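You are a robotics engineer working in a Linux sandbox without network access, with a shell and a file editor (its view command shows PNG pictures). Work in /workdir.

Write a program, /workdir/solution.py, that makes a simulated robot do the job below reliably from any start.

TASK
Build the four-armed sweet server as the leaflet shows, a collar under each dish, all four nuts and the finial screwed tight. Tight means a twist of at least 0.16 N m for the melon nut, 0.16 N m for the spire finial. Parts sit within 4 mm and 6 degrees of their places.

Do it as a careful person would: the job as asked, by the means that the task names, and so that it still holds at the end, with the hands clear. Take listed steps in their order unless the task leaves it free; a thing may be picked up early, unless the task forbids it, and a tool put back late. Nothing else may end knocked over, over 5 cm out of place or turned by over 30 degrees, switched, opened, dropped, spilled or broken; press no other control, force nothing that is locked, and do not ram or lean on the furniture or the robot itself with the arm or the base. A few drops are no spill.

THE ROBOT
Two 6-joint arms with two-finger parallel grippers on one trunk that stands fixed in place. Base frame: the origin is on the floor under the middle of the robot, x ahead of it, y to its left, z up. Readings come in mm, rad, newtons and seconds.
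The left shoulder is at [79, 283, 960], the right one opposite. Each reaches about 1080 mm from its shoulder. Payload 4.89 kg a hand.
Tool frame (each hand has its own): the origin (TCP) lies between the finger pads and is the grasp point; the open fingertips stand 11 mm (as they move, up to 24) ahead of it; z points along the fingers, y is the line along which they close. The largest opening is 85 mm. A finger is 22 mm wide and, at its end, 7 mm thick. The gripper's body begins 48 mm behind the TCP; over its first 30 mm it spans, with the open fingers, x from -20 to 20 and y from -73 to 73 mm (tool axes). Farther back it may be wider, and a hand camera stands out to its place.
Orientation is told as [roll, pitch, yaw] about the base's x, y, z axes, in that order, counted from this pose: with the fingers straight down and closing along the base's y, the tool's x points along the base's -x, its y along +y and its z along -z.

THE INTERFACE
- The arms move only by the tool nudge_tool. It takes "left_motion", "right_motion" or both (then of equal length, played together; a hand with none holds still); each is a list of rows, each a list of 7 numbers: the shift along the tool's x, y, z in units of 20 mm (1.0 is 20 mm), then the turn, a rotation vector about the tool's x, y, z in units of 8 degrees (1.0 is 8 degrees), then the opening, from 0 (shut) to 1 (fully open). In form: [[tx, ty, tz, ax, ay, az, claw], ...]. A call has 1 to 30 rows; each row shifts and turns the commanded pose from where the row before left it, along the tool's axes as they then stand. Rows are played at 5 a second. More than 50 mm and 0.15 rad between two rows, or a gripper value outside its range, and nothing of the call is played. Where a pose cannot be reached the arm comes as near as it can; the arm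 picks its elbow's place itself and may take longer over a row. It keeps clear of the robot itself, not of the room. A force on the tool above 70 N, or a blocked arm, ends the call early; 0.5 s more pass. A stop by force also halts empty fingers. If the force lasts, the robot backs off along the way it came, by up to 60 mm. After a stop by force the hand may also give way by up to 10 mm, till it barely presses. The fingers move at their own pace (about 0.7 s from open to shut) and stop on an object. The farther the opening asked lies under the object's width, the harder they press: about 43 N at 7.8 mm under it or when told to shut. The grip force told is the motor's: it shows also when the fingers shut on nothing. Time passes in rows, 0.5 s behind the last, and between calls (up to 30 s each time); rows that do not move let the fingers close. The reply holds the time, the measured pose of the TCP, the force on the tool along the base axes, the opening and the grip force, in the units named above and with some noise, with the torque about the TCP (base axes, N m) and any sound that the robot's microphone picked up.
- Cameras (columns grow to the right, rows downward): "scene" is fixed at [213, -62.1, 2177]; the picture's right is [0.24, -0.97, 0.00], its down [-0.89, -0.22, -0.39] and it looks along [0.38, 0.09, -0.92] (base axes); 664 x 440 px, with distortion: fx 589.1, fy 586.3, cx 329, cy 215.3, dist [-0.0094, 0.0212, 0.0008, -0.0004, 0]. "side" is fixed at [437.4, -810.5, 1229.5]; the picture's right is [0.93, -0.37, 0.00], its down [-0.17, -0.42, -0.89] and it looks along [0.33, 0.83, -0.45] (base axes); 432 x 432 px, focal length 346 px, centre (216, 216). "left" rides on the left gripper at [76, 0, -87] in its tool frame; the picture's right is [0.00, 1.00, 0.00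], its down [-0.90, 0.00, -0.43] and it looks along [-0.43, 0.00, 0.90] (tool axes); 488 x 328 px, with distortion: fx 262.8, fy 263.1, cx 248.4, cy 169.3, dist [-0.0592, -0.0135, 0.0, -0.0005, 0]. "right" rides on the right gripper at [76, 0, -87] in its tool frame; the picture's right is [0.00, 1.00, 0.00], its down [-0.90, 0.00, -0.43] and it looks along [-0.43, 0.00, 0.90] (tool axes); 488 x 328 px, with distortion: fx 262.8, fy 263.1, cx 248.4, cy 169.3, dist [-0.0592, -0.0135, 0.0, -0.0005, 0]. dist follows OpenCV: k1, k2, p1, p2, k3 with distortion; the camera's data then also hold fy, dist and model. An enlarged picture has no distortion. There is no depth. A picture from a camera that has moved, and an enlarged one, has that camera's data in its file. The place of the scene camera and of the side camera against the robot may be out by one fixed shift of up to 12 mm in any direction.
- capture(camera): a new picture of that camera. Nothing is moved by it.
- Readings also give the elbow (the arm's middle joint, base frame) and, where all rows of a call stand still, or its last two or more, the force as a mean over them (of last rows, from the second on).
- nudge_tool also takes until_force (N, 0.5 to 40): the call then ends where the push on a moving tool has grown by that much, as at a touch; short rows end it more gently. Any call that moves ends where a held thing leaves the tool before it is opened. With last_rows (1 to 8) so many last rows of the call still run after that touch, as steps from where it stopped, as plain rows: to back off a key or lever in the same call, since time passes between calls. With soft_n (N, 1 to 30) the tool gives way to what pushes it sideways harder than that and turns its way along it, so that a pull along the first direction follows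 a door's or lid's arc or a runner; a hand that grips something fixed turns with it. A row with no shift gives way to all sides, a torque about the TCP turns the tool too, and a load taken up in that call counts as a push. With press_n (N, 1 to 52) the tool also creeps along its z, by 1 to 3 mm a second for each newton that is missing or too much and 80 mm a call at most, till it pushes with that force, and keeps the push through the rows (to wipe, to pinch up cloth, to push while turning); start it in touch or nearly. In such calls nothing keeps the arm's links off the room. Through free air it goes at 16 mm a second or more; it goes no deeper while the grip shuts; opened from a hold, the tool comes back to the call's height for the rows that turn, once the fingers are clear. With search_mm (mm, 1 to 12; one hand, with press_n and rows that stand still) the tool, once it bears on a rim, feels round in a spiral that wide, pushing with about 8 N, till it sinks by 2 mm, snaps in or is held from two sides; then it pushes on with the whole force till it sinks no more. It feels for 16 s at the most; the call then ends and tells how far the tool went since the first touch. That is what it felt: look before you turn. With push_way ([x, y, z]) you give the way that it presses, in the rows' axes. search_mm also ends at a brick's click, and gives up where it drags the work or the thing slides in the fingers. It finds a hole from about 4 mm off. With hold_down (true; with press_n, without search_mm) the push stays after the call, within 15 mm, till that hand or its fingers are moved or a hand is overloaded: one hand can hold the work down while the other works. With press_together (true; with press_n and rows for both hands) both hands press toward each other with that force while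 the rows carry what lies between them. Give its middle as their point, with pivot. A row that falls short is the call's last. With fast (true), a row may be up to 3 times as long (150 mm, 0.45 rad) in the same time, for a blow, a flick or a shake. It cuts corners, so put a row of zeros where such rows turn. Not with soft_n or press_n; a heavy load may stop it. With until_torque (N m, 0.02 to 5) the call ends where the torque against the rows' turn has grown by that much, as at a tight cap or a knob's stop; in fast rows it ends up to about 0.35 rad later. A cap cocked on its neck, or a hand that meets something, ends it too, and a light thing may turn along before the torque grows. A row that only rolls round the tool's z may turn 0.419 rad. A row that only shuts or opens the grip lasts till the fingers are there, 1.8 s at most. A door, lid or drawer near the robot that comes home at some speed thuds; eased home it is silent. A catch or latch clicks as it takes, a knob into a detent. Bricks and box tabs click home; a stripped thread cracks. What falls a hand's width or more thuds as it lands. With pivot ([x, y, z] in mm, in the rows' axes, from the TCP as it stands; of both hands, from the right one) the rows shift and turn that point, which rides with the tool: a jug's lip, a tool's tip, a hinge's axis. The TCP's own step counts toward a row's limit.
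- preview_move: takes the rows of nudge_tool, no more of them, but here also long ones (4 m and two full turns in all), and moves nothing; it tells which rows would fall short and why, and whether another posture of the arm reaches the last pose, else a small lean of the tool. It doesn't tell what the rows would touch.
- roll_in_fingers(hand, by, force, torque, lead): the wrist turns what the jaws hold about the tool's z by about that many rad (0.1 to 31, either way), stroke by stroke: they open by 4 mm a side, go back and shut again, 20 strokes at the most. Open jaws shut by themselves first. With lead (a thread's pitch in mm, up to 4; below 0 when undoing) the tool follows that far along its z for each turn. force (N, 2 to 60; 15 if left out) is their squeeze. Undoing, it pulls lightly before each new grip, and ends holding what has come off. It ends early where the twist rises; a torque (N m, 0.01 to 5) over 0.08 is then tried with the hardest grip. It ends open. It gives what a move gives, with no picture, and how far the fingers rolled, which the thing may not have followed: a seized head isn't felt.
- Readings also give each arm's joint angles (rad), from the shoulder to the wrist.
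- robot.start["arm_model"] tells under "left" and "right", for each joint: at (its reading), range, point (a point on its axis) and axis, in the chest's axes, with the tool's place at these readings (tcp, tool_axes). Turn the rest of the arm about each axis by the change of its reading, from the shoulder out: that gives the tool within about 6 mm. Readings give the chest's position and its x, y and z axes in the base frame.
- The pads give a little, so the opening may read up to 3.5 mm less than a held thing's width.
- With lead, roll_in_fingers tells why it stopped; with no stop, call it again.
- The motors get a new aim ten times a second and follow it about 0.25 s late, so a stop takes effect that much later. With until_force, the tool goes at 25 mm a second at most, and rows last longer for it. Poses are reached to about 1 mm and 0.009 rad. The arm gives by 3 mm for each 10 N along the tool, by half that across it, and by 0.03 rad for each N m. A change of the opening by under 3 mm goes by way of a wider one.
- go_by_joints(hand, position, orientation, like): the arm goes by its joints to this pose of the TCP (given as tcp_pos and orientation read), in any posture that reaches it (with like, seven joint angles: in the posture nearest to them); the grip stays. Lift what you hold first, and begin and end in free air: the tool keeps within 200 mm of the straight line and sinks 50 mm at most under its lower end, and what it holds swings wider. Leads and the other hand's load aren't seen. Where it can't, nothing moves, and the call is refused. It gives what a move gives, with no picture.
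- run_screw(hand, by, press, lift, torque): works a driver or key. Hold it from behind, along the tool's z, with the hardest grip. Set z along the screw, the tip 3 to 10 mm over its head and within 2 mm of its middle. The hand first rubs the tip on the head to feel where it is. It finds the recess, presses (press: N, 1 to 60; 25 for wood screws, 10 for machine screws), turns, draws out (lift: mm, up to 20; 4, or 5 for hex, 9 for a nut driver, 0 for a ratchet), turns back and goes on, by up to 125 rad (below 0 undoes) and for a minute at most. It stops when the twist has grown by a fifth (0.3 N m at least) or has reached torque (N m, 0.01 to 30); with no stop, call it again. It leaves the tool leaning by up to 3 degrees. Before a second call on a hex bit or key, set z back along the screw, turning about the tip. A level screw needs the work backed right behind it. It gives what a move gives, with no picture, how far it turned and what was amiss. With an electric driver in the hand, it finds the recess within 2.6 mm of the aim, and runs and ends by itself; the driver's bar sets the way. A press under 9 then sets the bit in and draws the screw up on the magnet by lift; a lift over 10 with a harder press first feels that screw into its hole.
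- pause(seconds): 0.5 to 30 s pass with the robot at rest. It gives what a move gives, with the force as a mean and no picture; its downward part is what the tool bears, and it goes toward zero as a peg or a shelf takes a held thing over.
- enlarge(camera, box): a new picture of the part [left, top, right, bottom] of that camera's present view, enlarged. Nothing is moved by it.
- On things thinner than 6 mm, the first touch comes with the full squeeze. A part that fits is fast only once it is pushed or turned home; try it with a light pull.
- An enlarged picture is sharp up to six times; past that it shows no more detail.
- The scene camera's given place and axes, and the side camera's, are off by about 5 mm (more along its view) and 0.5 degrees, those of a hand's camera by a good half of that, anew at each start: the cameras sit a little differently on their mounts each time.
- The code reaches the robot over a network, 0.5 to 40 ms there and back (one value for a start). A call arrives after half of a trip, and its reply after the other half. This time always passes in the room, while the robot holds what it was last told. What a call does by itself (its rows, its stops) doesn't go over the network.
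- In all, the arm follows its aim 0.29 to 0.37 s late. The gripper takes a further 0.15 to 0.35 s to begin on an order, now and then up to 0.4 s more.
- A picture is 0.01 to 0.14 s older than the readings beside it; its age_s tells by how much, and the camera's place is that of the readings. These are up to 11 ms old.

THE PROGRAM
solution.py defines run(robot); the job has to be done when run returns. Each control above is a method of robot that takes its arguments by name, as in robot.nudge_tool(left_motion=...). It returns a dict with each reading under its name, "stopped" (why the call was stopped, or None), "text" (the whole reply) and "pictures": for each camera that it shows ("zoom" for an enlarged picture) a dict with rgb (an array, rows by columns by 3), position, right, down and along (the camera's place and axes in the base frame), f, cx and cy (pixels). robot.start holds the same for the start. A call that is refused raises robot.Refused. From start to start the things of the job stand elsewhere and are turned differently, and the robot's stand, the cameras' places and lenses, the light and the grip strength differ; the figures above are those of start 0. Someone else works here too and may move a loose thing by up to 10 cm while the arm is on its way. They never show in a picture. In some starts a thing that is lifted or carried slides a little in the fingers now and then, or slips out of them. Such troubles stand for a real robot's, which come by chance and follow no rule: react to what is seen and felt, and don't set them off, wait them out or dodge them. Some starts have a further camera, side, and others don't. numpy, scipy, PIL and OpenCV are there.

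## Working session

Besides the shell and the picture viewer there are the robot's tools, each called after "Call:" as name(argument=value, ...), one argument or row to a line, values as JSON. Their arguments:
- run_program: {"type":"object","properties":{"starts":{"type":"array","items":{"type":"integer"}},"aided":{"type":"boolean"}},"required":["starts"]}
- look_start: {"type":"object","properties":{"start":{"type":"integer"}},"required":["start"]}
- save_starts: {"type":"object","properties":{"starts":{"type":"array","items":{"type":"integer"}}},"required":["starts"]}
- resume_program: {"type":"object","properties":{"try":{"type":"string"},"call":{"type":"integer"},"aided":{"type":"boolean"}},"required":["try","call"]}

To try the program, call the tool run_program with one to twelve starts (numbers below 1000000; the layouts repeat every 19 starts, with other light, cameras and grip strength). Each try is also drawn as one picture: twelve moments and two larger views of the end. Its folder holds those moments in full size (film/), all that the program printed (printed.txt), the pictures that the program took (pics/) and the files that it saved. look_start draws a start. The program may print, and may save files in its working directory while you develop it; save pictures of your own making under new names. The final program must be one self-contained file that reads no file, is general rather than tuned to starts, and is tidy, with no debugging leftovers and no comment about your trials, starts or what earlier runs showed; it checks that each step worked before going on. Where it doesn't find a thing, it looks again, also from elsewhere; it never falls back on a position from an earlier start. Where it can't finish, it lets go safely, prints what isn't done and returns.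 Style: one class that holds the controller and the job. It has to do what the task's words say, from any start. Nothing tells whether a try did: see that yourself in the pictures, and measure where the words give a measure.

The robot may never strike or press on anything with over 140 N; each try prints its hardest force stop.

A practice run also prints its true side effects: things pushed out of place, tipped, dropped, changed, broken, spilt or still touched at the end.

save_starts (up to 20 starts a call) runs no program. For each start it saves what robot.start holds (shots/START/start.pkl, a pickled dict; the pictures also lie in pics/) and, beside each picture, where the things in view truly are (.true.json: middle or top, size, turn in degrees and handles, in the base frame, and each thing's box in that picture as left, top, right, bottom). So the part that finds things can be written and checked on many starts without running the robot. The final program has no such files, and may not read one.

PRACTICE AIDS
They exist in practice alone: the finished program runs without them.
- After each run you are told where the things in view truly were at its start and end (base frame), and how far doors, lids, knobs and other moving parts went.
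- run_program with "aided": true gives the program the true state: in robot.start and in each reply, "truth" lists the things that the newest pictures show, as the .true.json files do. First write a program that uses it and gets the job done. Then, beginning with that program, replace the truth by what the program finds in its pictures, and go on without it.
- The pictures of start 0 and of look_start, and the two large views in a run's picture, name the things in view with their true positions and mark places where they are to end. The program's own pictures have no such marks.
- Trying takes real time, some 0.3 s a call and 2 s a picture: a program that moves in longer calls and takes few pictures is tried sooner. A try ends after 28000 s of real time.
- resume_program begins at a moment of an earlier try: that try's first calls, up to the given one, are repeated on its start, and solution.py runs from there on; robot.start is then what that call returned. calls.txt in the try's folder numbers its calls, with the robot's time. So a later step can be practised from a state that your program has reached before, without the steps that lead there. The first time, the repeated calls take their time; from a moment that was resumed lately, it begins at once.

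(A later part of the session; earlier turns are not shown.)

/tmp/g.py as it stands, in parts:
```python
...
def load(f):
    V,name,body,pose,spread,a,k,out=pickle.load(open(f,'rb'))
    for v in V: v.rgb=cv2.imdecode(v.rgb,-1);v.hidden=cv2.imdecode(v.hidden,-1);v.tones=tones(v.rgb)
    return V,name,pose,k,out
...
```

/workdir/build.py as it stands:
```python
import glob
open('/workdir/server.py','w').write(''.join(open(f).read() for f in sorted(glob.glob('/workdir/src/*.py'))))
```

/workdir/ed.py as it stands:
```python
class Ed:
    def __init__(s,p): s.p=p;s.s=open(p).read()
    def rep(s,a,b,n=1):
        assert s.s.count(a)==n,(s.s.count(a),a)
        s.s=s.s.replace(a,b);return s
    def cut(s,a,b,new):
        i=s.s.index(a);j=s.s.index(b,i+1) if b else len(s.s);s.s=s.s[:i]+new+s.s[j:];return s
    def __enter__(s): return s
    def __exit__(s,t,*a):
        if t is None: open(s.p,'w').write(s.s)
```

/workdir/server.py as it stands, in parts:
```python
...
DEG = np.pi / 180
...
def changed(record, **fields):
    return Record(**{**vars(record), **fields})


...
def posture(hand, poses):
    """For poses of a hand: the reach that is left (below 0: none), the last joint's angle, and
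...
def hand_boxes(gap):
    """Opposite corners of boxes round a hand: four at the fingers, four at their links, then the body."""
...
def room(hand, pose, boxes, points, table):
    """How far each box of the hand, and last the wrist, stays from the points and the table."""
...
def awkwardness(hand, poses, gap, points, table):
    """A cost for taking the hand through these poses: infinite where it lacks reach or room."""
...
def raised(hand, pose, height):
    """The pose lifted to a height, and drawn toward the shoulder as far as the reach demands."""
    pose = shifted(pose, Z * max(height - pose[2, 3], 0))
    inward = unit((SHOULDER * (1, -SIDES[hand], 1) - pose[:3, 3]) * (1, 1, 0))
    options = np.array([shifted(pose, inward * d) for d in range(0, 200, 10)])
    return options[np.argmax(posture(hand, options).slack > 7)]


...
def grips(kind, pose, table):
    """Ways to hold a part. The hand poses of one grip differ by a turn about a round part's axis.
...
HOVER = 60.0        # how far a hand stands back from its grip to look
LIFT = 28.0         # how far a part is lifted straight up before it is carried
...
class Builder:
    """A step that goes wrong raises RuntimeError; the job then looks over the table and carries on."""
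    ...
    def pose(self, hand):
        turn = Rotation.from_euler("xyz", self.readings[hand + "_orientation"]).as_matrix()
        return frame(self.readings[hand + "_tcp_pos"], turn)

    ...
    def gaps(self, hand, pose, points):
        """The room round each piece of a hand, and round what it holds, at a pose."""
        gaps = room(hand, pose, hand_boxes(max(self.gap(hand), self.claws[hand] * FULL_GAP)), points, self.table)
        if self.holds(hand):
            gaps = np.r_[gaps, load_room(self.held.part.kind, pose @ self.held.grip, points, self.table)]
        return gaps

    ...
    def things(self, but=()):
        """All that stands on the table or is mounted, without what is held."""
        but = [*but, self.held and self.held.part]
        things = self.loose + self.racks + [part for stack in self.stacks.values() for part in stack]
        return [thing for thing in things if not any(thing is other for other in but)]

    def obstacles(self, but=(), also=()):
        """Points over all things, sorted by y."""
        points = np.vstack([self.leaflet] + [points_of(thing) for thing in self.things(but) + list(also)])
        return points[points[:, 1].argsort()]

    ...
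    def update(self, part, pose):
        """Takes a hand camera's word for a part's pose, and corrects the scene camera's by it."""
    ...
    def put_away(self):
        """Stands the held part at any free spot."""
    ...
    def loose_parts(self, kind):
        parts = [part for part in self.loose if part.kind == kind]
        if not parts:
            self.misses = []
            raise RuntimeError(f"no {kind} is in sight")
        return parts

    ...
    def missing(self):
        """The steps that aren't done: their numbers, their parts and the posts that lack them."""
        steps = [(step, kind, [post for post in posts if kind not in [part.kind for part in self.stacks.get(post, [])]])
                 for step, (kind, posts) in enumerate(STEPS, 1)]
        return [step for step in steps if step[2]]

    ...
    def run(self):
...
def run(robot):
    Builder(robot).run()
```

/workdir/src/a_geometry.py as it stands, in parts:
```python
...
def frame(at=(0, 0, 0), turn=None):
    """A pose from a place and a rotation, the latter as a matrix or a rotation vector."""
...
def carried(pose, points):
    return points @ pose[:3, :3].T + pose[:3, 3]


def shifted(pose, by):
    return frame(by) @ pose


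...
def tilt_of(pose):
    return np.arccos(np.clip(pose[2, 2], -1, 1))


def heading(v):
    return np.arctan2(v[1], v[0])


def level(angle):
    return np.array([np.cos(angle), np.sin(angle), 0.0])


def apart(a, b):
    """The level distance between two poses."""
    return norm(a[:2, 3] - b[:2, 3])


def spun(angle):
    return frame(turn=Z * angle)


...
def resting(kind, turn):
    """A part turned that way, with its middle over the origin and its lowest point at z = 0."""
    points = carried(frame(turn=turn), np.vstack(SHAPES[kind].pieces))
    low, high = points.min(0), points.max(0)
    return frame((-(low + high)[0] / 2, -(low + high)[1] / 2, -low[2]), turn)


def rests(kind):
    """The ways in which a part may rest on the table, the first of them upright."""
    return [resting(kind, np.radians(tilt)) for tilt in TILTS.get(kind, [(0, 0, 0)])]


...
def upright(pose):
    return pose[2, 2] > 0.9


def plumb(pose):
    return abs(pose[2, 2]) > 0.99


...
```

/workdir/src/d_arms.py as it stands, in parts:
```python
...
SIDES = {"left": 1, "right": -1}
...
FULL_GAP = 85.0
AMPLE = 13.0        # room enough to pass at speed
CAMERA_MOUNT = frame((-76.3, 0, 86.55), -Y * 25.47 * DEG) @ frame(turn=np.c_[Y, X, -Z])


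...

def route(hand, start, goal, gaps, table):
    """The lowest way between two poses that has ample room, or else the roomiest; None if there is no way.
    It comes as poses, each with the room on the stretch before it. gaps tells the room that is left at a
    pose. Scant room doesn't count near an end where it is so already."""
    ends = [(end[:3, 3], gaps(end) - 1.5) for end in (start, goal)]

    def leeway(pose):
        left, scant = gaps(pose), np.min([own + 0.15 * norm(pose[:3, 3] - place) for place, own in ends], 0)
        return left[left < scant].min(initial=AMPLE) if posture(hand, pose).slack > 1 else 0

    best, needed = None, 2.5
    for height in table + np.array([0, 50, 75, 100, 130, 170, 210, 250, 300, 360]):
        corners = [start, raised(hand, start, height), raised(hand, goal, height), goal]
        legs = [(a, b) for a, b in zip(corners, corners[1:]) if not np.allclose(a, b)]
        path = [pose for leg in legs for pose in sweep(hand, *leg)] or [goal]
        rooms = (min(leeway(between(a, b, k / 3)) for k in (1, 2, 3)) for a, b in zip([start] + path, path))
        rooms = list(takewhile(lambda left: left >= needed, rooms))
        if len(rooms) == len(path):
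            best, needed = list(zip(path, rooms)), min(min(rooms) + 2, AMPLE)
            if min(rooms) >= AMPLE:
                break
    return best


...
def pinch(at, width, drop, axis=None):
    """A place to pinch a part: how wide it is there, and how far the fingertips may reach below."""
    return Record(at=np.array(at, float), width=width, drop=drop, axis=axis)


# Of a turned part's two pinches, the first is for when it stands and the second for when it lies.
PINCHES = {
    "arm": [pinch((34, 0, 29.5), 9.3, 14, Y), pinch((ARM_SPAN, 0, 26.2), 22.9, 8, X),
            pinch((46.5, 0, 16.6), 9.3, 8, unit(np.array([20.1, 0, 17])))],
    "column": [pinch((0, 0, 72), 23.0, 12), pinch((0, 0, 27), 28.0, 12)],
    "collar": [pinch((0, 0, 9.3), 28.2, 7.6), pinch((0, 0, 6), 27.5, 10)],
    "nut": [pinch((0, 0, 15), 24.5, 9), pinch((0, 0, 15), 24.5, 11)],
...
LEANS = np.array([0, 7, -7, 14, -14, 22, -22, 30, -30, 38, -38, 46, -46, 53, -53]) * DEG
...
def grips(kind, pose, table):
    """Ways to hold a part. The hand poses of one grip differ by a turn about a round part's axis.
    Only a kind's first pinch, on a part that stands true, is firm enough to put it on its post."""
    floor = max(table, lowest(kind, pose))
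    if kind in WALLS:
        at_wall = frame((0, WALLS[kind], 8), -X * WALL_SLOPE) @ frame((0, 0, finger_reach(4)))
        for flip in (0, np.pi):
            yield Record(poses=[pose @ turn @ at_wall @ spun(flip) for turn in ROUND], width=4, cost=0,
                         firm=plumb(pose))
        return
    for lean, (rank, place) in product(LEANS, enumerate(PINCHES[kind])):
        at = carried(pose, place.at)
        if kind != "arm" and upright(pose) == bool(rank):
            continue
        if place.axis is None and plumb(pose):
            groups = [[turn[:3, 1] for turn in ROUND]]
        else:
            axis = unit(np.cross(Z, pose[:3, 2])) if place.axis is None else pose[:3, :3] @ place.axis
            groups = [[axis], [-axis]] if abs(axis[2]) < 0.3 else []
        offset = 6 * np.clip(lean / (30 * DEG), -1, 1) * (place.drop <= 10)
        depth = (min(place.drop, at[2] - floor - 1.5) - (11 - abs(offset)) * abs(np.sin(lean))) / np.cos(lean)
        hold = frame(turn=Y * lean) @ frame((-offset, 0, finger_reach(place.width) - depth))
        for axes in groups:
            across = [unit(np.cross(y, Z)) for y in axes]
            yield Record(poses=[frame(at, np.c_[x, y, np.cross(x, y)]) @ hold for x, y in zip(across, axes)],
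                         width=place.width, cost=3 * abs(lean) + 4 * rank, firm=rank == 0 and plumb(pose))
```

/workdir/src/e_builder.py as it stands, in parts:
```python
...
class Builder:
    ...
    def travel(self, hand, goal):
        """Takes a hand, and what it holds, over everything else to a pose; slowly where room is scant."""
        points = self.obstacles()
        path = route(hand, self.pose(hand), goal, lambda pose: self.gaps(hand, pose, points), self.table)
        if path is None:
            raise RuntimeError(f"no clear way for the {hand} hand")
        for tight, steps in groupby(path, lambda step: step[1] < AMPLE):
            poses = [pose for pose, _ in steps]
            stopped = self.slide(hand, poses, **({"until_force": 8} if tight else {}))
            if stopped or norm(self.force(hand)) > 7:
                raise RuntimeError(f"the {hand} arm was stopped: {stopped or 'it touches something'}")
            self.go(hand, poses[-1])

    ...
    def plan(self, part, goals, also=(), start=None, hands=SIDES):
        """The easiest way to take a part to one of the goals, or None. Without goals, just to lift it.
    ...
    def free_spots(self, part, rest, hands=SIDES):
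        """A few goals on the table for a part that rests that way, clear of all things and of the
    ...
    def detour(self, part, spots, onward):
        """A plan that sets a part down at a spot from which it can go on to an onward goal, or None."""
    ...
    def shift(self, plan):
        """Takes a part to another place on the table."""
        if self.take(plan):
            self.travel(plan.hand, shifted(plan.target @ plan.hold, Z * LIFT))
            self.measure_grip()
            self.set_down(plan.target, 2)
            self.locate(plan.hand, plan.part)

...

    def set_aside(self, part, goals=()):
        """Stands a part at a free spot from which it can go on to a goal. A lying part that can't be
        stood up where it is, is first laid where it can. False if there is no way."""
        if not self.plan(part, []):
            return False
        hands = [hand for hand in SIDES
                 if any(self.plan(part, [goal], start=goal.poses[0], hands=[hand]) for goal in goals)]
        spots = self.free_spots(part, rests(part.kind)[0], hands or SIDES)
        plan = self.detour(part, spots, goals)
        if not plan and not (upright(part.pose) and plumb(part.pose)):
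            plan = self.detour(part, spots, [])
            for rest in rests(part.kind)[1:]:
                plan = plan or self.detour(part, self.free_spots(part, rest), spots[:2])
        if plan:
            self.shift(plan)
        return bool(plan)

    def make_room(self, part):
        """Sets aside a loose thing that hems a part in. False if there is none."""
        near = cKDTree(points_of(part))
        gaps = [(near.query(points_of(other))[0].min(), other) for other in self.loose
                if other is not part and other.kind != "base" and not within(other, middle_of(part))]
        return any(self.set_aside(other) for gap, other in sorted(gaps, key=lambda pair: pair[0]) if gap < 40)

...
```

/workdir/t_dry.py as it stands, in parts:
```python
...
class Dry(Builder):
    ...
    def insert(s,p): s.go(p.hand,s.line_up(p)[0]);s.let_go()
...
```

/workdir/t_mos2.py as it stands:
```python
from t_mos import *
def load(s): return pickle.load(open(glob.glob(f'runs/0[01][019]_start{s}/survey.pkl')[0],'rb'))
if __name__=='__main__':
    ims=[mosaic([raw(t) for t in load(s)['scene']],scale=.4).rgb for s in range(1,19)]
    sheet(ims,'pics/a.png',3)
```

```bash
cd /workdir && cat t_dry.py; echo ------; cat /tmp/t.py; echo -----; cat t_find.py; ls shots | head -50
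```

```text
"""offline kinematic dry run of the whole program on the saved surveys"""
from dbg import *
import server,sys,time,traceback
class Fake:
    class Refused(Exception): pass
    def __init__(s,n):
        s.start=pickle.load(open(f'/workdir/shots/{n}/start.pkl','rb'));s.n=0;s.rows=0
        s.p={h:frame(s.start[h+'_tcp_pos'],Rotation.from_euler('xyz',s.start[h+'_orientation']).as_matrix()) for h in SIDES};s.g={h:85. for h in SIDES}
    def out(s):
        s.n+=1;r={'stopped':None}
        for h in SIDES:
            r[h+'_tcp_pos']=s.p[h][:3,3].copy();r[h+'_orientation']=Rotation.from_matrix(s.p[h][:3,:3]).as_euler('xyz');r[h+'_ft_force']=[0,0,0]
            r[h+'_finger_gap']=max(s.g[h],s.b.held.width if s.b.holds(h) else 0)
        return r
    def nudge_tool(s,left_motion=(),right_motion=(),**k):
        for h,rows in(('left',left_motion),('right',right_motion)):
            for r in rows:
                s.p[h]=s.p[h]@frame(np.array(r[:3])*20*TOOL_AXES,np.array(r[3:6])*8*DEG*TOOL_AXES);s.g[h]=r[6]*85
                s.rows+=max(1,norm(r[:3])*4 if 'until_force' in k else 1)
                if posture(h,s.p[h]).slack<-3: s.b.log.append('REACH:'+sys._getframe(3).f_code.co_name)
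        return s.out()
    def go_by_joints(s,hand,position,orientation,like):
        s.p[hand]=frame(position,Rotation.from_euler('xyz',orientation).as_matrix());return s.out()
server.fit=lambda views,body,pose,*a,**k:(pose,0.9)
class Dry(Builder):
    def __init__(s,n):
        r=Fake(n%19);r.b=s;Builder.__init__(s,r);s.n=n;s.log=[];s.rng=np.random.default_rng(n);s.first=True
    def survey(s):
        if not s.first:
            s.cleared=None
            for p in s.loose: p.sure=bool(p.sure)
            return
        s.first=False
        e,lf,F=pickle.load(open(f'/workdir/shots/{s.n%19}/found.pkl','rb'));s.front=e[0]
        foot=along_loop(lf,lf[:,:2],8)[0];s.leaflet=np.vstack([foot+(0.4*z,0,z) for z in range(0,330,10)])
        off=np.r_[s.rng.normal(0,3,2),0]
        for f in F: f.sure=False;f.lost=False;f.sighting=None;f.pose=shifted(f.pose,off)
        s.loose=[f for f in F if f.kind!='rack'];s.racks=[f for f in F if f.kind=='rack']
        for f in s.loose:
            if f.kind=='base': f.pose=f.pose@spun(s.rng.uniform(0,1.57))
    def snap(s,hand,points,*a,**k):
        v=changed(s.lenses[hand],pose=s.pose(hand)@CAMERA_MOUNT,hand=s.pose(hand));return v
    def calibrate(s,hand):
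        t,L=s.table,[(p,p.pose) for p in s.loose];Builder.calibrate(s,hand);s.table=t;s.camera_errors[hand]=np.eye(4)
        for p,q in L: p.pose=q
    def locate(s,hand,part): part.sure=True
    def check_grip(s): pass
    def check_seat(s,p): pass
    def measure_grip(s):
        g=s.held.grip;s.held.grip=turned(shifted(g,s.rng.normal(0,.6,3)),s.rng.normal(0,.012,3)) if s.held.part.kind not in THREADED else g
    def take(s,p):
        s.log.append('%s%s%s%d'%('>'*(p.goal.post is None),p.part.kind[:5].replace(' ',''),p.hand[0].upper(),round(tilt_of(p.part.pose@p.hold)/DEG)))
        return Builder.take(s,p)
    def set_down(s,target,height):
        s.go(s.held.hand,s.aligned(target));p=s.held.part;s.let_go();p.pose=target
    def insert(s,p): s.go(p.hand,s.line_up(p)[0]);s.let_go()
    screw_on=insert
    def slide_base(s,base): s.log.append('>slide');Builder.slide_base(s,base)
    def act(s):
        try: Builder.act(s)
        except RuntimeError as e:
            s.log.append('!!'+'>'.join(f.name for f in traceback.extract_tb(e.__traceback__)[2:])+':'+str(e)[:40])
            if not hasattr(s,'dumped'): s.dumped=1;pickle.dump({k:v for k,v in vars(s).items() if k!='robot'},open(f'/tmp/dry{s.n}.pkl','wb'))
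            if sum(l[:2]=='!!' for l in s.log)>3: raise SystemExit
            raise
server.print=lambda *a:None
if __name__=='__main__':
  for n in map(int,sys.argv[1:]):
    t=time.process_time();b=Dry(n)
    try: b.run()
    except SystemExit: pass
    print(n,'FAIL' if b.missing() else 'ok','cpu%.0f'%(time.process_time()-t),'calls',b.robot.n,'rows%.0f'%b.robot.rows,'shifts',sum(l[0]=='>' for l in b.log),' '.join(l for l in b.log if l[:2] in('!!','RE') or (b.missing() and l[0]=='>')),flush=True)
------
import sys;sys.path.insert(0,'/workdir')
from t_dry import *
class D(Dry):
    def survey(s):
        f=s.first;Dry.survey(s)
        if f:
            for k in('column','finial','nut'):
                p=s.loose_parts(k)[0];p.pose=shifted(rests(k)[1+s.rng.integers(36)],p.pose[:3,3])
    def locate(s,h,p): p.sure=True
for n in map(int,sys.argv[1:]):
    t=time.process_time();b=D(n)
    try: b.run()
    except SystemExit: pass
    print(n,'FAIL' if b.missing() else 'ok','cpu%.0f'%(time.process_time()-t),' '.join(l for l in b.log if l[0] in '>!R'),flush=True)
-----
from t_mos2 import *
from truth import truth
import time
NAMES={'sweet server base':'base','scroll arm':'arm','leaf collar':'collar','small sweet dish':'small dish','large sweet dish':'large dish','flanged column':'column'}
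def raw2(t):
    v=raw(t);v.hidden=np.zeros(v.rgb.shape[:2],np.uint8);return v
def survey(s):
    d=load(s);top=overhead([raw2(t) for t in [d['full']]+d['scene']],740)
    fr,ri,le=front_edge(top,740),-899,839
    g=on_plane(top,np.dstack(np.meshgrid(*map(np.arange,top.rgb.shape[1::-1]))),740)
    on=(g[...,0]>fr-25)&(g[...,1]>ri)&(g[...,1]<le)&(top.hidden==0)
    lf=leaflet_outline(top,on);m=np.zeros_like(top.hidden)
    if lf is not None: paint(m,lf)
    return top,(fr,ri,le),lf,find_things(top,740,on&(cv2.dilate(m,np.ones((7,7)))==0),COUNTS)
if __name__=='__main__':
    ims=[];out={}
    for s in map(int,sys.argv[1:]):
        t0=time.time();top,e,lf,F=survey(s);out[s]=(e,None if lf is None else on_plane(top,lf,740),F)
        pickle.dump(out[s],open(f'shots/{s}/found.pkl','wb'))
        err=[];bad=[]
        for t in truth(s):
            k=NAMES[t['name']];c=[(carried(f.pose,np.array([48.7,0,24]))if k=='arm' else f.pose[:3,3])[:2]-t['centre'][:2] for f in F if f.kind==k]
            c=min(c,key=norm) if c else np.array([99,99]); err.append(c)
        err=np.array(err);med=np.median(err,0)
        print(s,'%.0fs'%(time.time()-t0),np.round(e),len(F),'off',med,'max %.1f'%norm(err-med,axis=1).max(),' '.join('%s%.2f'%(k[:3],min([f.score for f in F if f.kind==k]+[9])) for k in COUNTS))
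        im=overlay(top,[(SHAPES[f.kind],f.pose) for f in F])
        for f in F: cv2.putText(im,f.kind[:3],tuple(project(top,f.pose[:3,3]).astype(int)+[18,0]),0,.7,(0,255,0),2)
        if lf is not None: cv2.polylines(im,[lf],True,(255,0,0),3)
        cv2.polylines(im,[project(top,np.array([[1240,e[1],740],[e[0],e[1],740],[e[0],e[2],740],[1240,e[2],740]])).astype(int)],False,(255,0,0),2)
        Image.fromarray(im).save(f'pics/f{s}.png')
0
1
10
11
12
13
14
15
16
17
18
2
3
4
5
6
7
8
9
```

```bash
cd /workdir && python build.py && time (seq 0 18 | OMP_NUM_THREADS=1 timeout 570 xargs -P2 -n1 python t_dry.py 2>&1 | cut -c1-400)
```

```text
0 ok cpu36 calls 461 rows2123 shifts 8 
1 ok cpu36 calls 452 rows2050 shifts 7 
3 ok cpu26 calls 384 rows1664 shifts 2 
2 ok cpu34 calls 429 rows1996 shifts 4 
4 ok cpu29 calls 394 rows1656 shifts 3 
5 ok cpu29 calls 398 rows1779 shifts 3 
7 ok cpu36 calls 435 rows1963 shifts 6 
6 ok cpu48 calls 471 rows2144 shifts 8 
9 ok cpu25 calls 379 rows1750 shifts 1 
8 ok cpu35 calls 429 rows1964 shifts 5 
10 ok cpu29 calls 420 rows1885 shifts 5 
11 ok cpu31 calls 404 rows1773 shifts 3 
12 ok cpu29 calls 407 rows1738 shifts 3 
13 ok cpu27 calls 398 rows1759 shifts 3 
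14 ok cpu31 calls 424 rows1898 shifts 5 
15 ok cpu38 calls 458 rows2180 shifts 8 
16 ok cpu41 calls 430 rows2001 shifts 5 
17 ok cpu31 calls 419 rows1965 shifts 3 
18 ok cpu29 calls 410 rows1771 shifts 4 
real	5m31.962s
user	10m27.880s
sys	0m1.472s
```

```bash
cd /workdir && cat > /tmp/t.py <<'EOF'
import sys;sys.path.insert(0,'/workdir')
from t_dry import *
class D(Dry):
    def survey(s):
        f=s.first;Dry.survey(s)
        if f:
            for k,i,j in(('column',0,1),('finial',0,1),('nut',0,1),('collar',0,1),('collar',1,2)):
                p=s.loose_parts(k)[i];p.pose=shifted(spun(s.rng.uniform(0,6.3))@rests(k)[j],p.pose[:3,3])
    def locate(s,h,p): p.sure=True
    def take(s,p):
        r=Dry.take(s,p)
        if p.goal.post is None and not upright(p.part.pose) : s.log[-1]+='(%d>%d)'%(tilt_of(p.part.pose)/DEG,tilt_of(p.target)/DEG)
        return r
for n in map(int,sys.argv[1:]):
    t=time.process_time();b=D(n)
    try: b.run()
    except SystemExit: pass
    print(n,'FAIL' if b.missing() else 'ok','cpu%.0f'%(time.process_time()-t),' '.join(l for l in b.log if l[0] in '>!R'),flush=True)
EOF
time (echo 0 1 2 3 4 5 | OMP_NUM_THREADS=1 timeout 570 xargs -P2 -n1 python /tmp/t.py 2>&1 | cut -c1-700)
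```

```text
Traceback (most recent call last):
  File "/tmp/t.py", line 16, in <module>
    try: b.run()
         ~~~~~^^
  File "/workdir/server.py", line 1760, in run
    self.act()
    ~~~~~~~~^^
  File "/workdir/t_dry.py", line 60, in act
    try: Builder.act(s)
         ~~~~~~~~~~~^^^
  File "/workdir/server.py", line 1748, in act
    self.stand_base()
    ~~~~~~~~~~~~~~~^^
  File "/workdir/server.py", line 1717, in stand_base
    elif not self.clear_way(0):
             ~~~~~~~~~~~~~~^^^
  File "/workdir/server.py", line 1687, in clear_way
    return any(self.set_aside(part) for part in self.loose if part.kind != "base" and self.in_the_way(part, server))
  File "/workdir/server.py", line 1687, in <genexpr>
    return any(self.set_aside(part) for part in self.loose if part.kind != "base" and self.in_the_way(part, server))
               ~~~~~~~~~~~~~~^^^^^^
  File "/workdir/server.py", line 1510, in set_aside
    plan = plan or self.detour(part, self.free_spots(part, rest), spots[:2])
                   ~~~~~~~~~~~^^^^^^^^^^^^^^^^^^^^^^^^^^^^^^^^^^^^^^^^^^^^^^
  File "/workdir/server.py", line 1373, in detour
    plan = self.plan(part, [changed(spot, poses=poses)])
  File "/workdir/server.py", line 1273, in plan
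    if part.kind != "arm" and not plumb(targets[0]):  # a round part is laid with the pinch level
                                        ~~~~~~~^^^
IndexError: list index out of range
Traceback (most recent call last):
  File "/tmp/t.py", line 16, in <module>
    try: b.run()
         ~~~~~^^
  File "/workdir/server.py", line 1760, in run
    self.act()
    ~~~~~~~~^^
  File "/workdir/t_dry.py", line 60, in act
    try: Builder.act(s)
         ~~~~~~~~~~~^^^
  File "/workdir/server.py", line 1751, in act
    self.mount(kind, posts)
    ~~~~~~~~~~^^^^^^^^^^^^^
  File "/workdir/server.py", line 1729, in mount
    if not any(self.set_aside(part, goals) for part in parts) and not any(map(self.make_room, parts)):
           ~~~^^^^^^^^^^^^^^^^^^^^^^^^^^^^^^^^^^^^^^^^^^^^^^^
  File "/workdir/server.py", line 1729, in <genexpr>
    if not any(self.set_aside(part, goals) for part in parts) and not any(map(self.make_room, parts)):
               ~~~~~~~~~~~~~~^^^^^^^^^^^^^
  File "/workdir/server.py", line 1510, in set_aside
    plan = plan or self.detour(part, self.free_spots(part, rest), spots[:2])
                   ~~~~~~~~~~~^^^^^^^^^^^^^^^^^^^^^^^^^^^^^^^^^^^^^^^^^^^^^^
  File "/workdir/server.py", line 1373, in detour
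    plan = self.plan(part, [changed(spot, poses=poses)])
  File "/workdir/server.py", line 1273, in plan
    if part.kind != "arm" and not plumb(targets[0]):  # a round part is laid with the pinch level
                                        ~~~~~~~^^^
IndexError: list index out of range
Traceback (most recent call last):
  File "/tmp/t.py", line 16, in <module>
    try: b.run()
         ~~~~~^^
  File "/workdir/server.py", line 1760, in run
    self.act()
    ~~~~~~~~^^
  File "/workdir/t_dry.py", line 60, in act
    try: Builder.act(s)
         ~~~~~~~~~~~^^^
  File "/workdir/server.py", line 1748, in act
    self.stand_base()
    ~~~~~~~~~~~~~~~^^
  File "/workdir/server.py", line 1717, in stand_base
    elif not self.clear_way(0):
             ~~~~~~~~~~~~~~^^^
  File "/workdir/server.py", line 1687, in clear_way
    return any(self.set_aside(part) for part in self.loose if part.kind != "base" and self.in_the_way(part, server))
  File "/workdir/server.py", line 1687, in <genexpr>
    return any(self.set_aside(part) for part in self.loose if part.kind != "base" and self.in_the_way(part, server))
               ~~~~~~~~~~~~~~^^^^^^
  File "/workdir/server.py", line 1510, in set_aside
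    plan = plan or self.detour(part, self.free_spots(part, rest), spots[:2])
                   ~~~~~~~~~~~^^^^^^^^^^^^^^^^^^^^^^^^^^^^^^^^^^^^^^^^^^^^^^
  File "/workdir/server.py", line 1373, in detour
    plan = self.plan(part, [changed(spot, poses=poses)])
  File "/workdir/server.py", line 1273, in plan
    if part.kind != "arm" and not plumb(targets[0]):  # a round part is laid with the pinch level
                                        ~~~~~~~^^^
IndexError: list index out of range
Traceback (most recent call last):
  File "/tmp/t.py", line 16, in <module>
    try: b.run()
         ~~~~~^^
  File "/workdir/server.py", line 1760, in run
    self.act()
    ~~~~~~~~^^
  File "/workdir/t_dry.py", line 60, in act
    try: Builder.act(s)
         ~~~~~~~~~~~^^^
  File "/workdir/server.py", line 1751, in act
    self.mount(kind, posts)
    ~~~~~~~~~~^^^^^^^^^^^^^
  File "/workdir/server.py", line 1729, in mount
    if not any(self.set_aside(part, goals) for part in parts) and not any(map(self.make_room, parts)):
           ~~~^^^^^^^^^^^^^^^^^^^^^^^^^^^^^^^^^^^^^^^^^^^^^^^
  File "/workdir/server.py", line 1729, in <genexpr>
    if not any(self.set_aside(part, goals) for part in parts) and not any(map(self.make_room, parts)):
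               ~~~~~~~~~~~~~~^^^^^^^^^^^^^
  File "/workdir/server.py", line 1510, in set_aside
    plan = plan or self.detour(part, self.free_spots(part, rest), spots[:2])
                   ~~~~~~~~~~~^^^^^^^^^^^^^^^^^^^^^^^^^^^^^^^^^^^^^^^^^^^^^^
  File "/workdir/server.py", line 1373, in detour
    plan = self.plan(part, [changed(spot, poses=poses)])
  File "/workdir/server.py", line 1273, in plan
    if part.kind != "arm" and not plumb(targets[0]):  # a round part is laid with the pinch level
                                        ~~~~~~~^^^
IndexError: list index out of range
Traceback (most recent call last):
  File "/tmp/t.py", line 16, in <module>
    try: b.run()
         ~~~~~^^
  File "/workdir/server.py", line 1760, in run
    self.act()
    ~~~~~~~~^^
  File "/workdir/t_dry.py", line 60, in act
    try: Builder.act(s)
         ~~~~~~~~~~~^^^
  File "/workdir/server.py", line 1751, in act
    self.mount(kind, posts)
    ~~~~~~~~~~^^^^^^^^^^^^^
  File "/workdir/server.py", line 1729, in mount
    if not any(self.set_aside(part, goals) for part in parts) and not any(map(self.make_room, parts)):
           ~~~^^^^^^^^^^^^^^^^^^^^^^^^^^^^^^^^^^^^^^^^^^^^^^^
  File "/workdir/server.py", line 1729, in <genexpr>
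    if not any(self.set_aside(part, goals) for part in parts) and not any(map(self.make_room, parts)):
               ~~~~~~~~~~~~~~^^^^^^^^^^^^^
  File "/workdir/server.py", line 1510, in set_aside
    plan = plan or self.detour(part, self.free_spots(part, rest), spots[:2])
                   ~~~~~~~~~~~^^^^^^^^^^^^^^^^^^^^^^^^^^^^^^^^^^^^^^^^^^^^^^
  File "/workdir/server.py", line 1373, in detour
    plan = self.plan(part, [changed(spot, poses=poses)])
  File "/workdir/server.py", line 1273, in plan
    if part.kind != "arm" and not plumb(targets[0]):  # a round part is laid with the pinch level
                                        ~~~~~~~^^^
IndexError: list index out of range
Traceback (most recent call last):
  File "/tmp/t.py", line 16, in <module>
    try: b.run()
         ~~~~~^^
  File "/workdir/server.py", line 1760, in run
    self.act()
    ~~~~~~~~^^
  File "/workdir/t_dry.py", line 60, in act
    try: Builder.act(s)
         ~~~~~~~~~~~^^^
  File "/workdir/server.py", line 1751, in act
    self.mount(kind, posts)
    ~~~~~~~~~~^^^^^^^^^^^^^
  File "/workdir/server.py", line 1729, in mount
    if not any(self.set_aside(part, goals) for part in parts) and not any(map(self.make_room, parts)):
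           ~~~^^^^^^^^^^^^^^^^^^^^^^^^^^^^^^^^^^^^^^^^^^^^^^^
  File "/workdir/server.py", line 1729, in <genexpr>
    if not any(self.set_aside(part, goals) for part in parts) and not any(map(self.make_room, parts)):
               ~~~~~~~~~~~~~~^^^^^^^^^^^^^
  File "/workdir/server.py", line 1510, in set_aside
    plan = plan or self.detour(part, self.free_spots(part, rest), spots[:2])
                   ~~~~~~~~~~~^^^^^^^^^^^^^^^^^^^^^^^^^^^^^^^^^^^^^^^^^^^^^^
  File "/workdir/server.py", line 1373, in detour
    plan = self.plan(part, [changed(spot, poses=poses)])
  File "/workdir/server.py", line 1273, in plan
    if part.kind != "arm" and not plumb(targets[0]):  # a round part is laid with the pinch level
                                        ~~~~~~~^^^
IndexError: list index out of range
real	1m59.025s
user	3m36.088s
sys	0m0.517s
```

```bash
cd /workdir && python - <<'EOF'
from ed import Ed
with Ed('src/e_builder.py') as e:
    e.rep("plan = self.plan(part, [changed(spot, poses=poses)])\n            if plan:","plan = poses and self.plan(part, [changed(spot, poses=poses)])\n            if plan:")
EOF
python build.py; time (echo 0 1 2 3 4 5 | OMP_NUM_THREADS=1 timeout 570 xargs -P2 -n1 python /tmp/t.py 2>&1 | tail -30| cut -c1-700)
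```

```text
real	9m30.022s
user	0m0.006s
sys	0m0.010s
```

```bash
cd /workdir && pkill -f /tmp/t.py; cat > /tmp/t.py <<'EOF'
import sys;sys.path.insert(0,'/workdir')
from t_dry import *
CASE={'a':(('column',0,1),('finial',0,1),('nut',0,1)),'e':(('collar',0,1),),'i':(('collar',1,2),)}[sys.argv[1]]
class D(Dry):
    def survey(s):
        f=s.first;Dry.survey(s)
        if f:
            for k,i,j in CASE:
                p=s.loose_parts(k)[i];p.pose=shifted(spun(s.rng.uniform(0,6.3))@rests(k)[j],p.pose[:3,3])
    def locate(s,h,p): p.sure=True
    def take(s,p):
        r=Dry.take(s,p)
        if p.goal.post is None and not upright(p.part.pose) : s.log[-1]+='(%d>%d)'%(tilt_of(p.part.pose)/DEG,tilt_of(p.target)/DEG)
        return r
    def set_aside(s,part,goals=()):
        t=time.process_time();r=Dry.set_aside(s,part,goals)
        if not upright(part.pose) or not r or time.process_time()-t>5: print('  aside',part.kind,round(tilt_of(part.pose)/DEG),r,'%.0fs'%(time.process_time()-t),s.log[-1:],flush=True)
        return r
for n in map(int,sys.argv[2:]):
    t=time.process_time();b=D(n)
    try: b.run()
    except SystemExit: pass
    print(n,'FAIL' if b.missing() else 'ok','cpu%.0f'%(time.process_time()-t),' '.join(l for l in b.log if l[0] in '>!R'),flush=True)
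EOF
export OMP_NUM_THREADS=1; (timeout 200 python /tmp/t.py e 3 4 > /tmp/e.txt 2>&1 &  timeout 200 python /tmp/t.py i 3 4 > /tmp/i.txt 2>&1; wait); cat /tmp/e.txt /tmp/i.txt | cut -c1-400
```

```text
  aside collar 76 False 46s ['nutR0']
  aside collar 76 False 46s ['!!mount:no collar can be brought to the server']
  aside collar 76 False 46s ['!!mount:no collar can be brought to the server']
  aside collar 180 False 154s ['nutR0']
```

```bash
cd /workdir && python - <<'EOF'
from ed import Ed
with Ed('src/e_builder.py') as e:
    e.cut("    def set_aside(self, part, goals=()):","    def make_room(self",'''    def set_aside(self, part, goals=()):
        """Stands a part at a free spot from which it can go on to a goal. A lying part that can't be
        stood up where it is, is first laid where it can. False if there is no way."""
        if not self.plan(part, []):
            return False
        if part.kind == "collar" and not upright(part.pose):
            # It is too flat to be stood up in the fingers, so it is tipped till it settles the right way.
            tipped = resting(part.kind, X * DEG * (95 if tilt_of(part.pose) > 125 * DEG else 40))
            plan = self.detour(part, self.free_spots(part, tipped), [])
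        else:
            hands = [hand for hand in SIDES
                     if any(self.plan(part, [goal], start=goal.poses[0], hands=[hand]) for goal in goals)]
            spots = self.free_spots(part, rests(part.kind)[0], hands or SIDES)
            plan = self.detour(part, spots, goals)
            if not plan and not plumb(part.pose):
                plan = self.detour(part, spots, [])
                for rest in rests(part.kind)[1:] * (part.kind != "collar"):
                    plan = plan or self.detour(part, self.free_spots(part, rest), spots[:2])
        if plan:
            self.shift(plan)
        return bool(plan)

''')
with Ed('src/d_arms.py') as e:
    e.rep("# Of a turned part's two pinches, the first is for when it stands and the second for when it lies.","# A turned part's pinches are for when it stands, when it lies and when it is upside down.")
    e.rep("pinch((0, 0, 6), 27.5, 10)],","pinch((0, 0, 6), 27.5, 10), pinch((0, 0, 4), 25.8, 10)],")
    e.rep('''    for lean, (rank, place) in product(LEANS, enumerate(PINCHES[kind])):
        at = carried(pose, place.at)
        if kind != "arm" and upright(pose) == bool(rank):
''','''    stance = 0 if upright(pose) else 1 if pose[2, 2] > -0.8 else len(PINCHES[kind]) - 1
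    for lean, (rank, place) in product(LEANS, enumerate(PINCHES[kind])):
        at = carried(pose, place.at)
        if kind != "arm" and rank != stance:
''')
EOF
python build.py; sed -i 's/p=s.held.part;s.let_go();p.pose=target/p=s.held.part;s.let_go();p.pose=target\n        if p.kind=="collar" and not plumb(target): p.pose=shifted(rests("collar")[int(tilt_of(target)>1)],np.r_[middle_of(p)[:2],s.table])/' t_dry.py
export OMP_NUM_THREADS=1; (timeout 300 python /tmp/t.py e 3 4 9 12 > /tmp/e.txt 2>&1 &  timeout 300 python /tmp/t.py i 3 4 9 12 > /tmp/i.txt 2>&1; wait); cat /tmp/e.txt /tmp/i.txt | cut -c1-400
```

```text
3 ok cpu26 >slide >armR30 >collaL22(76>40)
  aside collar 76 False 2s ['nutL0']
  aside collar 76 False 2s ['!!mount:no collar can be brought to the server']
  aside collar 76 False 2s ['!!mount:no collar can be brought to the server']
  aside collar 76 False 2s ['!!mount:no collar can be brought to the server']
4 FAIL cpu36 >slide >armR22 >nutR14 !!mount:no collar can be brought to the server !!mount:no collar can be brought to the server !!mount:no collar can be brought to the server !!mount:no collar can be brought to the server
9 ok cpu25 >slide >collaL22(76>40)
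12 ok cpu30 >columL0 >slide >nutR0 >collaL22(76>40)
  aside collar 76 True 2s ['>collaL38(179>95)']
  aside collar 76 False 3s ['>collaL38(179>95)']
  aside collar 76 False 3s ['!!mount:no collar can be brought to the server']
  aside collar 76 False 3s ['!!mount:no collar can be brought to the server']
  aside collar 76 False 3s ['!!mount:no collar can be brought to the server']
3 FAIL cpu39 >slide >armR30 >collaL38(179>95) !!mount:no collar can be brought to the server !!mount:no collar can be brought to the server !!mount:no collar can be brought to the server !!mount:no collar can be brought to the server
  aside collar 76 True 1s ['>collaL38(180>95)']
  aside collar 76 False 3s ['>collaL38(180>95)']
  aside collar 76 False 3s ['!!mount:no collar can be brought to the server']
  aside collar 76 False 3s ['!!mount:no collar can be brought to the server']
  aside collar 76 False 3s ['!!mount:no collar can be brought to the server']
4 FAIL cpu41 >slide >armR22 >nutR14 >collaL38(180>95) !!mount:no collar can be brought to the server !!mount:no collar can be brought to the server !!mount:no collar can be brought to the server !!mount:no collar can be brought to the server
  aside collar 76 True 1s ['>collaL38(180>95)']
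  aside collar 76 False 4s ['>collaL38(180>95)']
  aside collar 76 False 4s ['!!mount:no collar can be brought to the server']
  aside collar 76 False 4s ['!!mount:no collar can be brought to the server']
  aside collar 76 False 4s ['!!mount:no collar can be brought to the server']
9 FAIL cpu39 >slide >collaL38(180>95) !!mount:no collar can be brought to the server !!mount:no collar can be brought to the server !!mount:no collar can be brought to the server !!mount:no collar can be brought to the server
  aside collar 76 True 2s ['>collaL38(180>95)']
  aside collar 76 False 5s ['>collaL38(180>95)']
  aside collar 76 False 5s ['!!mount:no collar can be brought to the server']
  aside collar 76 False 5s ['!!mount:no collar can be brought to the server']
  aside collar 76 False 5s ['!!mount:no collar can be brought to the server']
12 FAIL cpu50 >columL0 >slide >nutR0 >collaL38(180>95) !!mount:no collar can be brought to the server !!mount:no collar can be brought to the server !!mount:no collar can be brought to the server !!mount:no collar can be brought to the server
```

```bash
cd /workdir && cat > /tmp/d.py <<'EOF'
import sys;sys.path.insert(0,'/workdir')
from t_dry import *
b=Builder.__new__(Builder);vars(b).update(pickle.load(open('/tmp/dry9.pkl','rb')))
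p=[p for p in b.loose if p.kind=='collar'][0];print(p.pose.round(2),b.table)
tipped=resting('collar',X*40*DEG);spots=b.free_spots(p,tipped);print(len(spots),[s.poses[0][:2,3].round() for s in spots[:5]])
pts=b.obstacles([p])
for g,h in product(grips('collar',p.pose,b.table),SIDES):
    pose=g.poses[0];c=awkwardness(h,[pose,shifted(pose,Z*LIFT),pose@frame(Z*HOVER)],g.width+9,pts,b.table)
    hold=inv(p.pose)@pose
    T=[q@spun(half-heading(hold[:3,1]))@hold for q in spots[0].poses for half in(0,np.pi)]
    cs=[awkwardness(h,[q,shifted(q,Z*LIFT),q@frame(Z*HOVER)],g.width+9,pts,b.table) for q in T]
    if h=='left': print(h,round(tilt_of(pose)/DEG),'%.1f'%c,round(tilt_of(T[0])/DEG),round(tilt_of(T[1])/DEG),'%.1f'%min(cs),room(h,T[0],hand_boxes(36),pts,b.table)[0].round(1),room(h,T[1],hand_boxes(36),pts,b.table)[0].round(1))
EOF
python /tmp/d.py
```

```text
[[  1.     0.     0.   917.17]
 [  0.     0.24  -0.97 198.48]
 [  0.     0.97   0.24 751.48]
 [  0.     0.     0.     1.  ]] 740.0
20 [array([917., 173.]), array([857., 173.]), array([893., 125.]), array([725., 173.]), array([797., 173.])]
left 0 1.8 36 116 inf -2.4 -11.0
left 0 1.8 116 36 inf -11.0 -2.4
left 7 2.2 29 109 inf -1.6 -9.9
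left 7 1.4 123 43 inf -12.8 -0.9
left 7 1.4 43 123 inf -0.9 -12.8
left 7 2.2 109 29 inf -9.9 -1.6
left 14 2.6 22 102 inf -0.6 -8.3
left 14 1.1 130 50 inf -14.4 0.4
left 14 1.1 50 130 inf 0.4 -14.4
left 14 2.6 102 22 inf -8.3 -0.6
left 22 inf 14 94 1.6 0.7 -6.0
left 22 1.1 138 58 1.8 -15.7 2.1
left 22 1.1 58 138 inf 2.1 -15.7
left 22 inf 94 14 1.6 -6.0 0.7
left 30 inf 6 86 1.3 1.9 -6.0
left 30 1.1 146 66 2.5 -16.2 3.8
left 30 1.1 66 146 inf 3.8 -16.2
left 30 inf 86 6 1.3 -6.0 1.9
left 38 inf 2 78 1.8 3.4 -6.8
left 38 1.1 154 74 inf -17.6 4.5
left 38 1.1 74 154 inf 4.5 -17.6
left 38 inf 78 2 1.8 -6.8 3.4
left 46 inf 10 70 1.3 2.4 -7.3
left 46 1.2 162 82 inf -18.1 5.4
left 46 1.4 82 162 inf 5.4 -18.1
left 46 inf 70 10 1.3 -7.3 2.4
left 53 inf 17 63 1.5 1.3 -7.8
left 53 1.3 169 89 inf -17.7 6.4
left 53 inf 89 169 inf 6.4 -17.7
left 53 inf 63 17 1.5 -7.8 1.3
```

```bash
cd /workdir && python - <<'EOF'
from ed import Ed
with Ed('src/e_builder.py') as e:
    e.cut("    def set_aside(self, part, goals=()):","    def make_room(self",'''    def set_aside(self, part, goals=()):
        """Stands a part at a free spot from which it can go on to a goal. A lying part that can't be
        stood up where it is, is first laid where it can. False if there is no way."""
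        if not self.plan(part, []):
            return False
        stance, *others = rests(part.kind)
        if part.kind == "collar" and not upright(part.pose):
            # It is too flat to be stood up in the fingers, so it is tipped till it settles the right way.
            stance, goals = resting(part.kind, X * DEG * (95 if tilt_of(part.pose) > 125 * DEG else 50)), []
        hands = [hand for hand in SIDES
                 if any(self.plan(part, [goal], start=goal.poses[0], hands=[hand]) for goal in goals)]
        spots = self.free_spots(part, stance, hands or SIDES)
        plan = self.detour(part, spots, goals)
        if not plan and not plumb(part.pose):
            plan = goals and self.detour(part, spots, [])
            for rest in (rest for rest in others if not plumb(rest)):
                plan = plan or self.detour(part, self.free_spots(part, rest), spots[:2])
        if plan:
            self.shift(plan)
        return bool(plan)

''')
with Ed('src/d_arms.py') as e:
    e.rep("pinch((0, 0, 6), 27.5, 10),","pinch((0, 0, 6), 27.5, 8),")
EOF
python build.py; sed -i 's/int(tilt_of(target)>1)/int(tilt_of(target)>1.2)/' t_dry.py
export OMP_NUM_THREADS=1; (timeout 400 python /tmp/t.py e 3 4 9 12 0 1 2 > /tmp/e.txt 2>&1 &  timeout 400 python /tmp/t.py i 3 4 9 12 0 1 2 > /tmp/i.txt 2>&1; wait); cat /tmp/e.txt /tmp/i.txt | cut -c1-300
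```

```text
3 ok cpu25 >slide >armR30 >collaL22(76>50)
4 FAIL cpu29 >slide >armR22 >nutR14 >collaR14(76>50) !!mount><genexpr>>set_aside>set_aside>shift>travel:no clear way for the right hand
9 ok cpu25 >slide >collaL0(76>50)
12 ok cpu29 >columL0 >slide >nutR0 >collaL0(76>50)
0 ok cpu34 >smallL27 >columR0 >collaL0(76>50) >finiaL0 >nutR0 >slide >armR30 >armR30
1 ok cpu32 >smallL27 >columR0 >collaR0 >slide >armR7 >armR14 >armR7 >collaR46(76>50)
2 ok cpu33 >columR0 >nutL0 >slide >nutR22 >collaL0(76>50)
  aside collar 76 True 2s ['>collaL38(179>95)']
3 ok cpu28 >slide >armR30 >collaL38(179>95) >collaL14(76>50)
  aside collar 76 True 1s ['>collaL38(180>95)']
4 ok cpu30 >slide >armR22 >nutR14 >collaL38(180>95) >collaL7(76>50)
  aside collar 76 True 1s ['>collaL38(180>95)']
9 ok cpu26 >slide >collaL38(180>95) >collaL14(76>50)
  aside collar 76 True 2s ['>collaL38(180>95)']
12 ok cpu31 >columL0 >slide >nutR0 >collaL38(180>95) >collaL0(76>50)
  aside collar 76 True 2s ['>collaL38(180>95)']
0 ok cpu37 >smallL27 >columR0 >collaR0 >finiaL0 >nutR0 >slide >armR30 >armR30 >collaL38(180>95) >collaL0(76>50)
  aside collar 76 True 2s ['>collaL38(180>95)']
1 ok cpu34 >smallL27 >columR0 >collaL38(180>95) >slide >armR7 >armR14 >armR7 >collaL0(76>50)
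  aside collar 76 True 1s ['>collaL38(180>95)']
2 ok cpu35 >columR0 >nutL0 >slide >nutR22 >collaL38(180>95) >collaL0(76>50)
```

```bash
cd /workdir && python build.py && cat > /tmp/d.py <<'EOF'
import sys;sys.path.insert(0,'/workdir')
from t_dry import *
b=Builder.__new__(Builder);vars(b).update(pickle.load(open('/tmp/dry4.pkl','rb')))
print(b.held and b.held.part.kind)
EOF
export OMP_NUM_THREADS=1; timeout 200 python /tmp/t.py e 4 | cut -c1-300; cat > /tmp/d.py <<'EOF'
import sys;sys.path.insert(0,'/workdir')
from t_dry import *
b=Builder.__new__(Builder);vars(b).update(pickle.load(open('/tmp/dry4.pkl','rb')))
h=b.held.hand;P=b.pose(h);print(h,P.round(2),posture(h,P).slack,posture(h,P).roll);pts=b.obstacles();print(b.gaps(h,P,pts).round(1))
for H in (0,50,75,100,130,170,210,250,300,360):
    q=raised(h,P,b.table+H);print(H,q[:3,3].round(),round(float(posture(h,q).slack)),b.gaps(h,q,pts).min().round(1))
print([(t.kind,t.pose[:2,3].round()) for t in b.things() if apart(t.pose,P)<200])
try: b.put_away()
except Exception as e: print(repr(e))
EOF
python /tmp/d.py
```

```text
4 FAIL cpu29 >slide >armR22 >nutR14 >collaR14(76>50) !!mount><genexpr>>set_aside>set_aside>shift>travel:no clear way for the right hand
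right [[ -0.47  -0.87  -0.12 621.98]
 [  0.85  -0.49   0.21  -0.48]
 [ -0.24   0.     0.97 798.79]
 [  0.     0.     0.     1.  ]] 213.77692237364852 -1.5458941508446
[25.  21.1 25.  19.8 22.8  8.2 21.2  3.6 11.3 25.  25.  25.  25. ]
0 [622.  -0. 799.] 214 3.6
50 [622.  -0. 799.] 214 3.6
75 [622.  -0. 815.] 212 0.7
100 [622.  -0. 840.] 207 2.7
130 [622.  -0. 870.] 201 8.2
170 [622.  -0. 910.] 190 25.0
210 [622.  -0. 950.] 177 25.0
250 [622.  -0. 990.] 162 25.0
300 [ 622.   -0. 1040.] 140 25.0
360 [ 622.   -0. 1100.] 110 25.0
[('base', array([738.,  60.])), ('column', array([738.,  60.])), ('arm', array([720.,  72.])), ('collar', array([641., 121.])), ('small dish', array([641., 121.])), ('nut', array([641., 121.])), ('arm', array([727.,  42.])), ('collar', array([677., -37.])), ('small dish', array([677., -37.])), ('nut', array([677., -37.])), ('arm', array([757.,  48.])), ('arm', array([750.,  78.]))]
RuntimeError('no clear way for the right hand')
```

```bash
cd /workdir && python - <<'EOF'
from ed import Ed
with Ed('src/d_arms.py') as e:
    e.rep("def route(hand, start, goal, gaps, table):","def route(hand, start, goal, gaps, table, sidestep):")
    e.rep('''pose. Scant room doesn't count near an end where it is so already."""''','''pose. Scant room doesn't count near an end where it is so already. The way begins with the sidestep."""''')
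    e.rep("    best, needed = None, 2.5\n","    best, needed, aside = None, 2.5, shifted(start, sidestep)\n")
    e.rep("corners = [start, raised(hand, start, height),","corners = [start, aside, raised(hand, aside, height),")
    e.rep("AMPLE = 13.0        # room enough to pass at speed\n","AMPLE = 13.0        # room enough to pass at speed\nSIDESTEPS = [np.zeros(3)] + [25 * level(a * 45 * DEG) for a in range(8)]  # to get out from under things\n")
with Ed('src/e_builder.py') as e:
    e.rep('''        path = route(hand, self.pose(hand), goal, lambda pose: self.gaps(hand, pose, points), self.table)
''','''        paths = (route(hand, self.pose(hand), goal, lambda pose: self.gaps(hand, pose, points), self.table, sidestep)
                 for sidestep in SIDESTEPS)
        path = next(filter(None, paths), None)
''')
EOF
python build.py; export OMP_NUM_THREADS=1; (timeout 400 python /tmp/t.py e 4 5 6 7 > /tmp/e.txt 2>&1 &  timeout 400 python /tmp/t.py a 3 4 9 12 > /tmp/i.txt 2>&1; wait); cat /tmp/e.txt /tmp/i.txt | cut -c1-300
```

```text
4 ok cpu28 >slide >armR22 >nutR14 >collaR14(76>50)
5 ok cpu27 >collaL0 >slide >armR0 >collaL0(76>50)
  aside arm 85 True 9s ['>armR1(83>84)']
6 ok cpu44 >smallL27 >nutL0 >slide >armR46 >armR22 >armR1(83>84) >armL30(84>0) >nutR14 >collaL14(76>50)
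  aside collar 76 True 5s ['>collaL38(76>76)']
7 ok cpu39 >smallL27 >smallL27 >slide >armR0 >nutR7 >nutR14 >collaL38(76>76) >collaL14(76>50)
  aside nut 90 True 8s ['>nutR0(90>90)']
3 ok cpu36 >slide >armR30 >columR46(101>0) >nutR0(90>90) >nutR46(90>0) >finiaR38(90>0)
  aside column 101 True 5s ['>columL38(101>101)']
  aside nut 90 True 4s ['>nutR7(90>90)']
  aside finial 90 True 4s ['>finiaR7(90>90)']
4 ok cpu41 >slide >armR22 >columL38(101>101) >columR53(101>0) >nutR7(90>90) >nutR38(90>0) >finiaR7(90>90) >finiaR38(90>0)
  aside finial 90 True 6s ['>finiaR0(90>90)']
9 ok cpu34 >slide >columR46(101>0) >nutR46(90>0) >finiaR0(90>90) >finiaR38(90>0)
  aside column 101 True 5s ['>columL0(101>101)']
  aside finial 90 True 5s ['>finiaR0(90>90)']
12 ok cpu38 >columL0(101>101) >slide >columL46(101>0) >nutR46(90>0) >finiaR0(90>90) >finiaR38(90>0)
```

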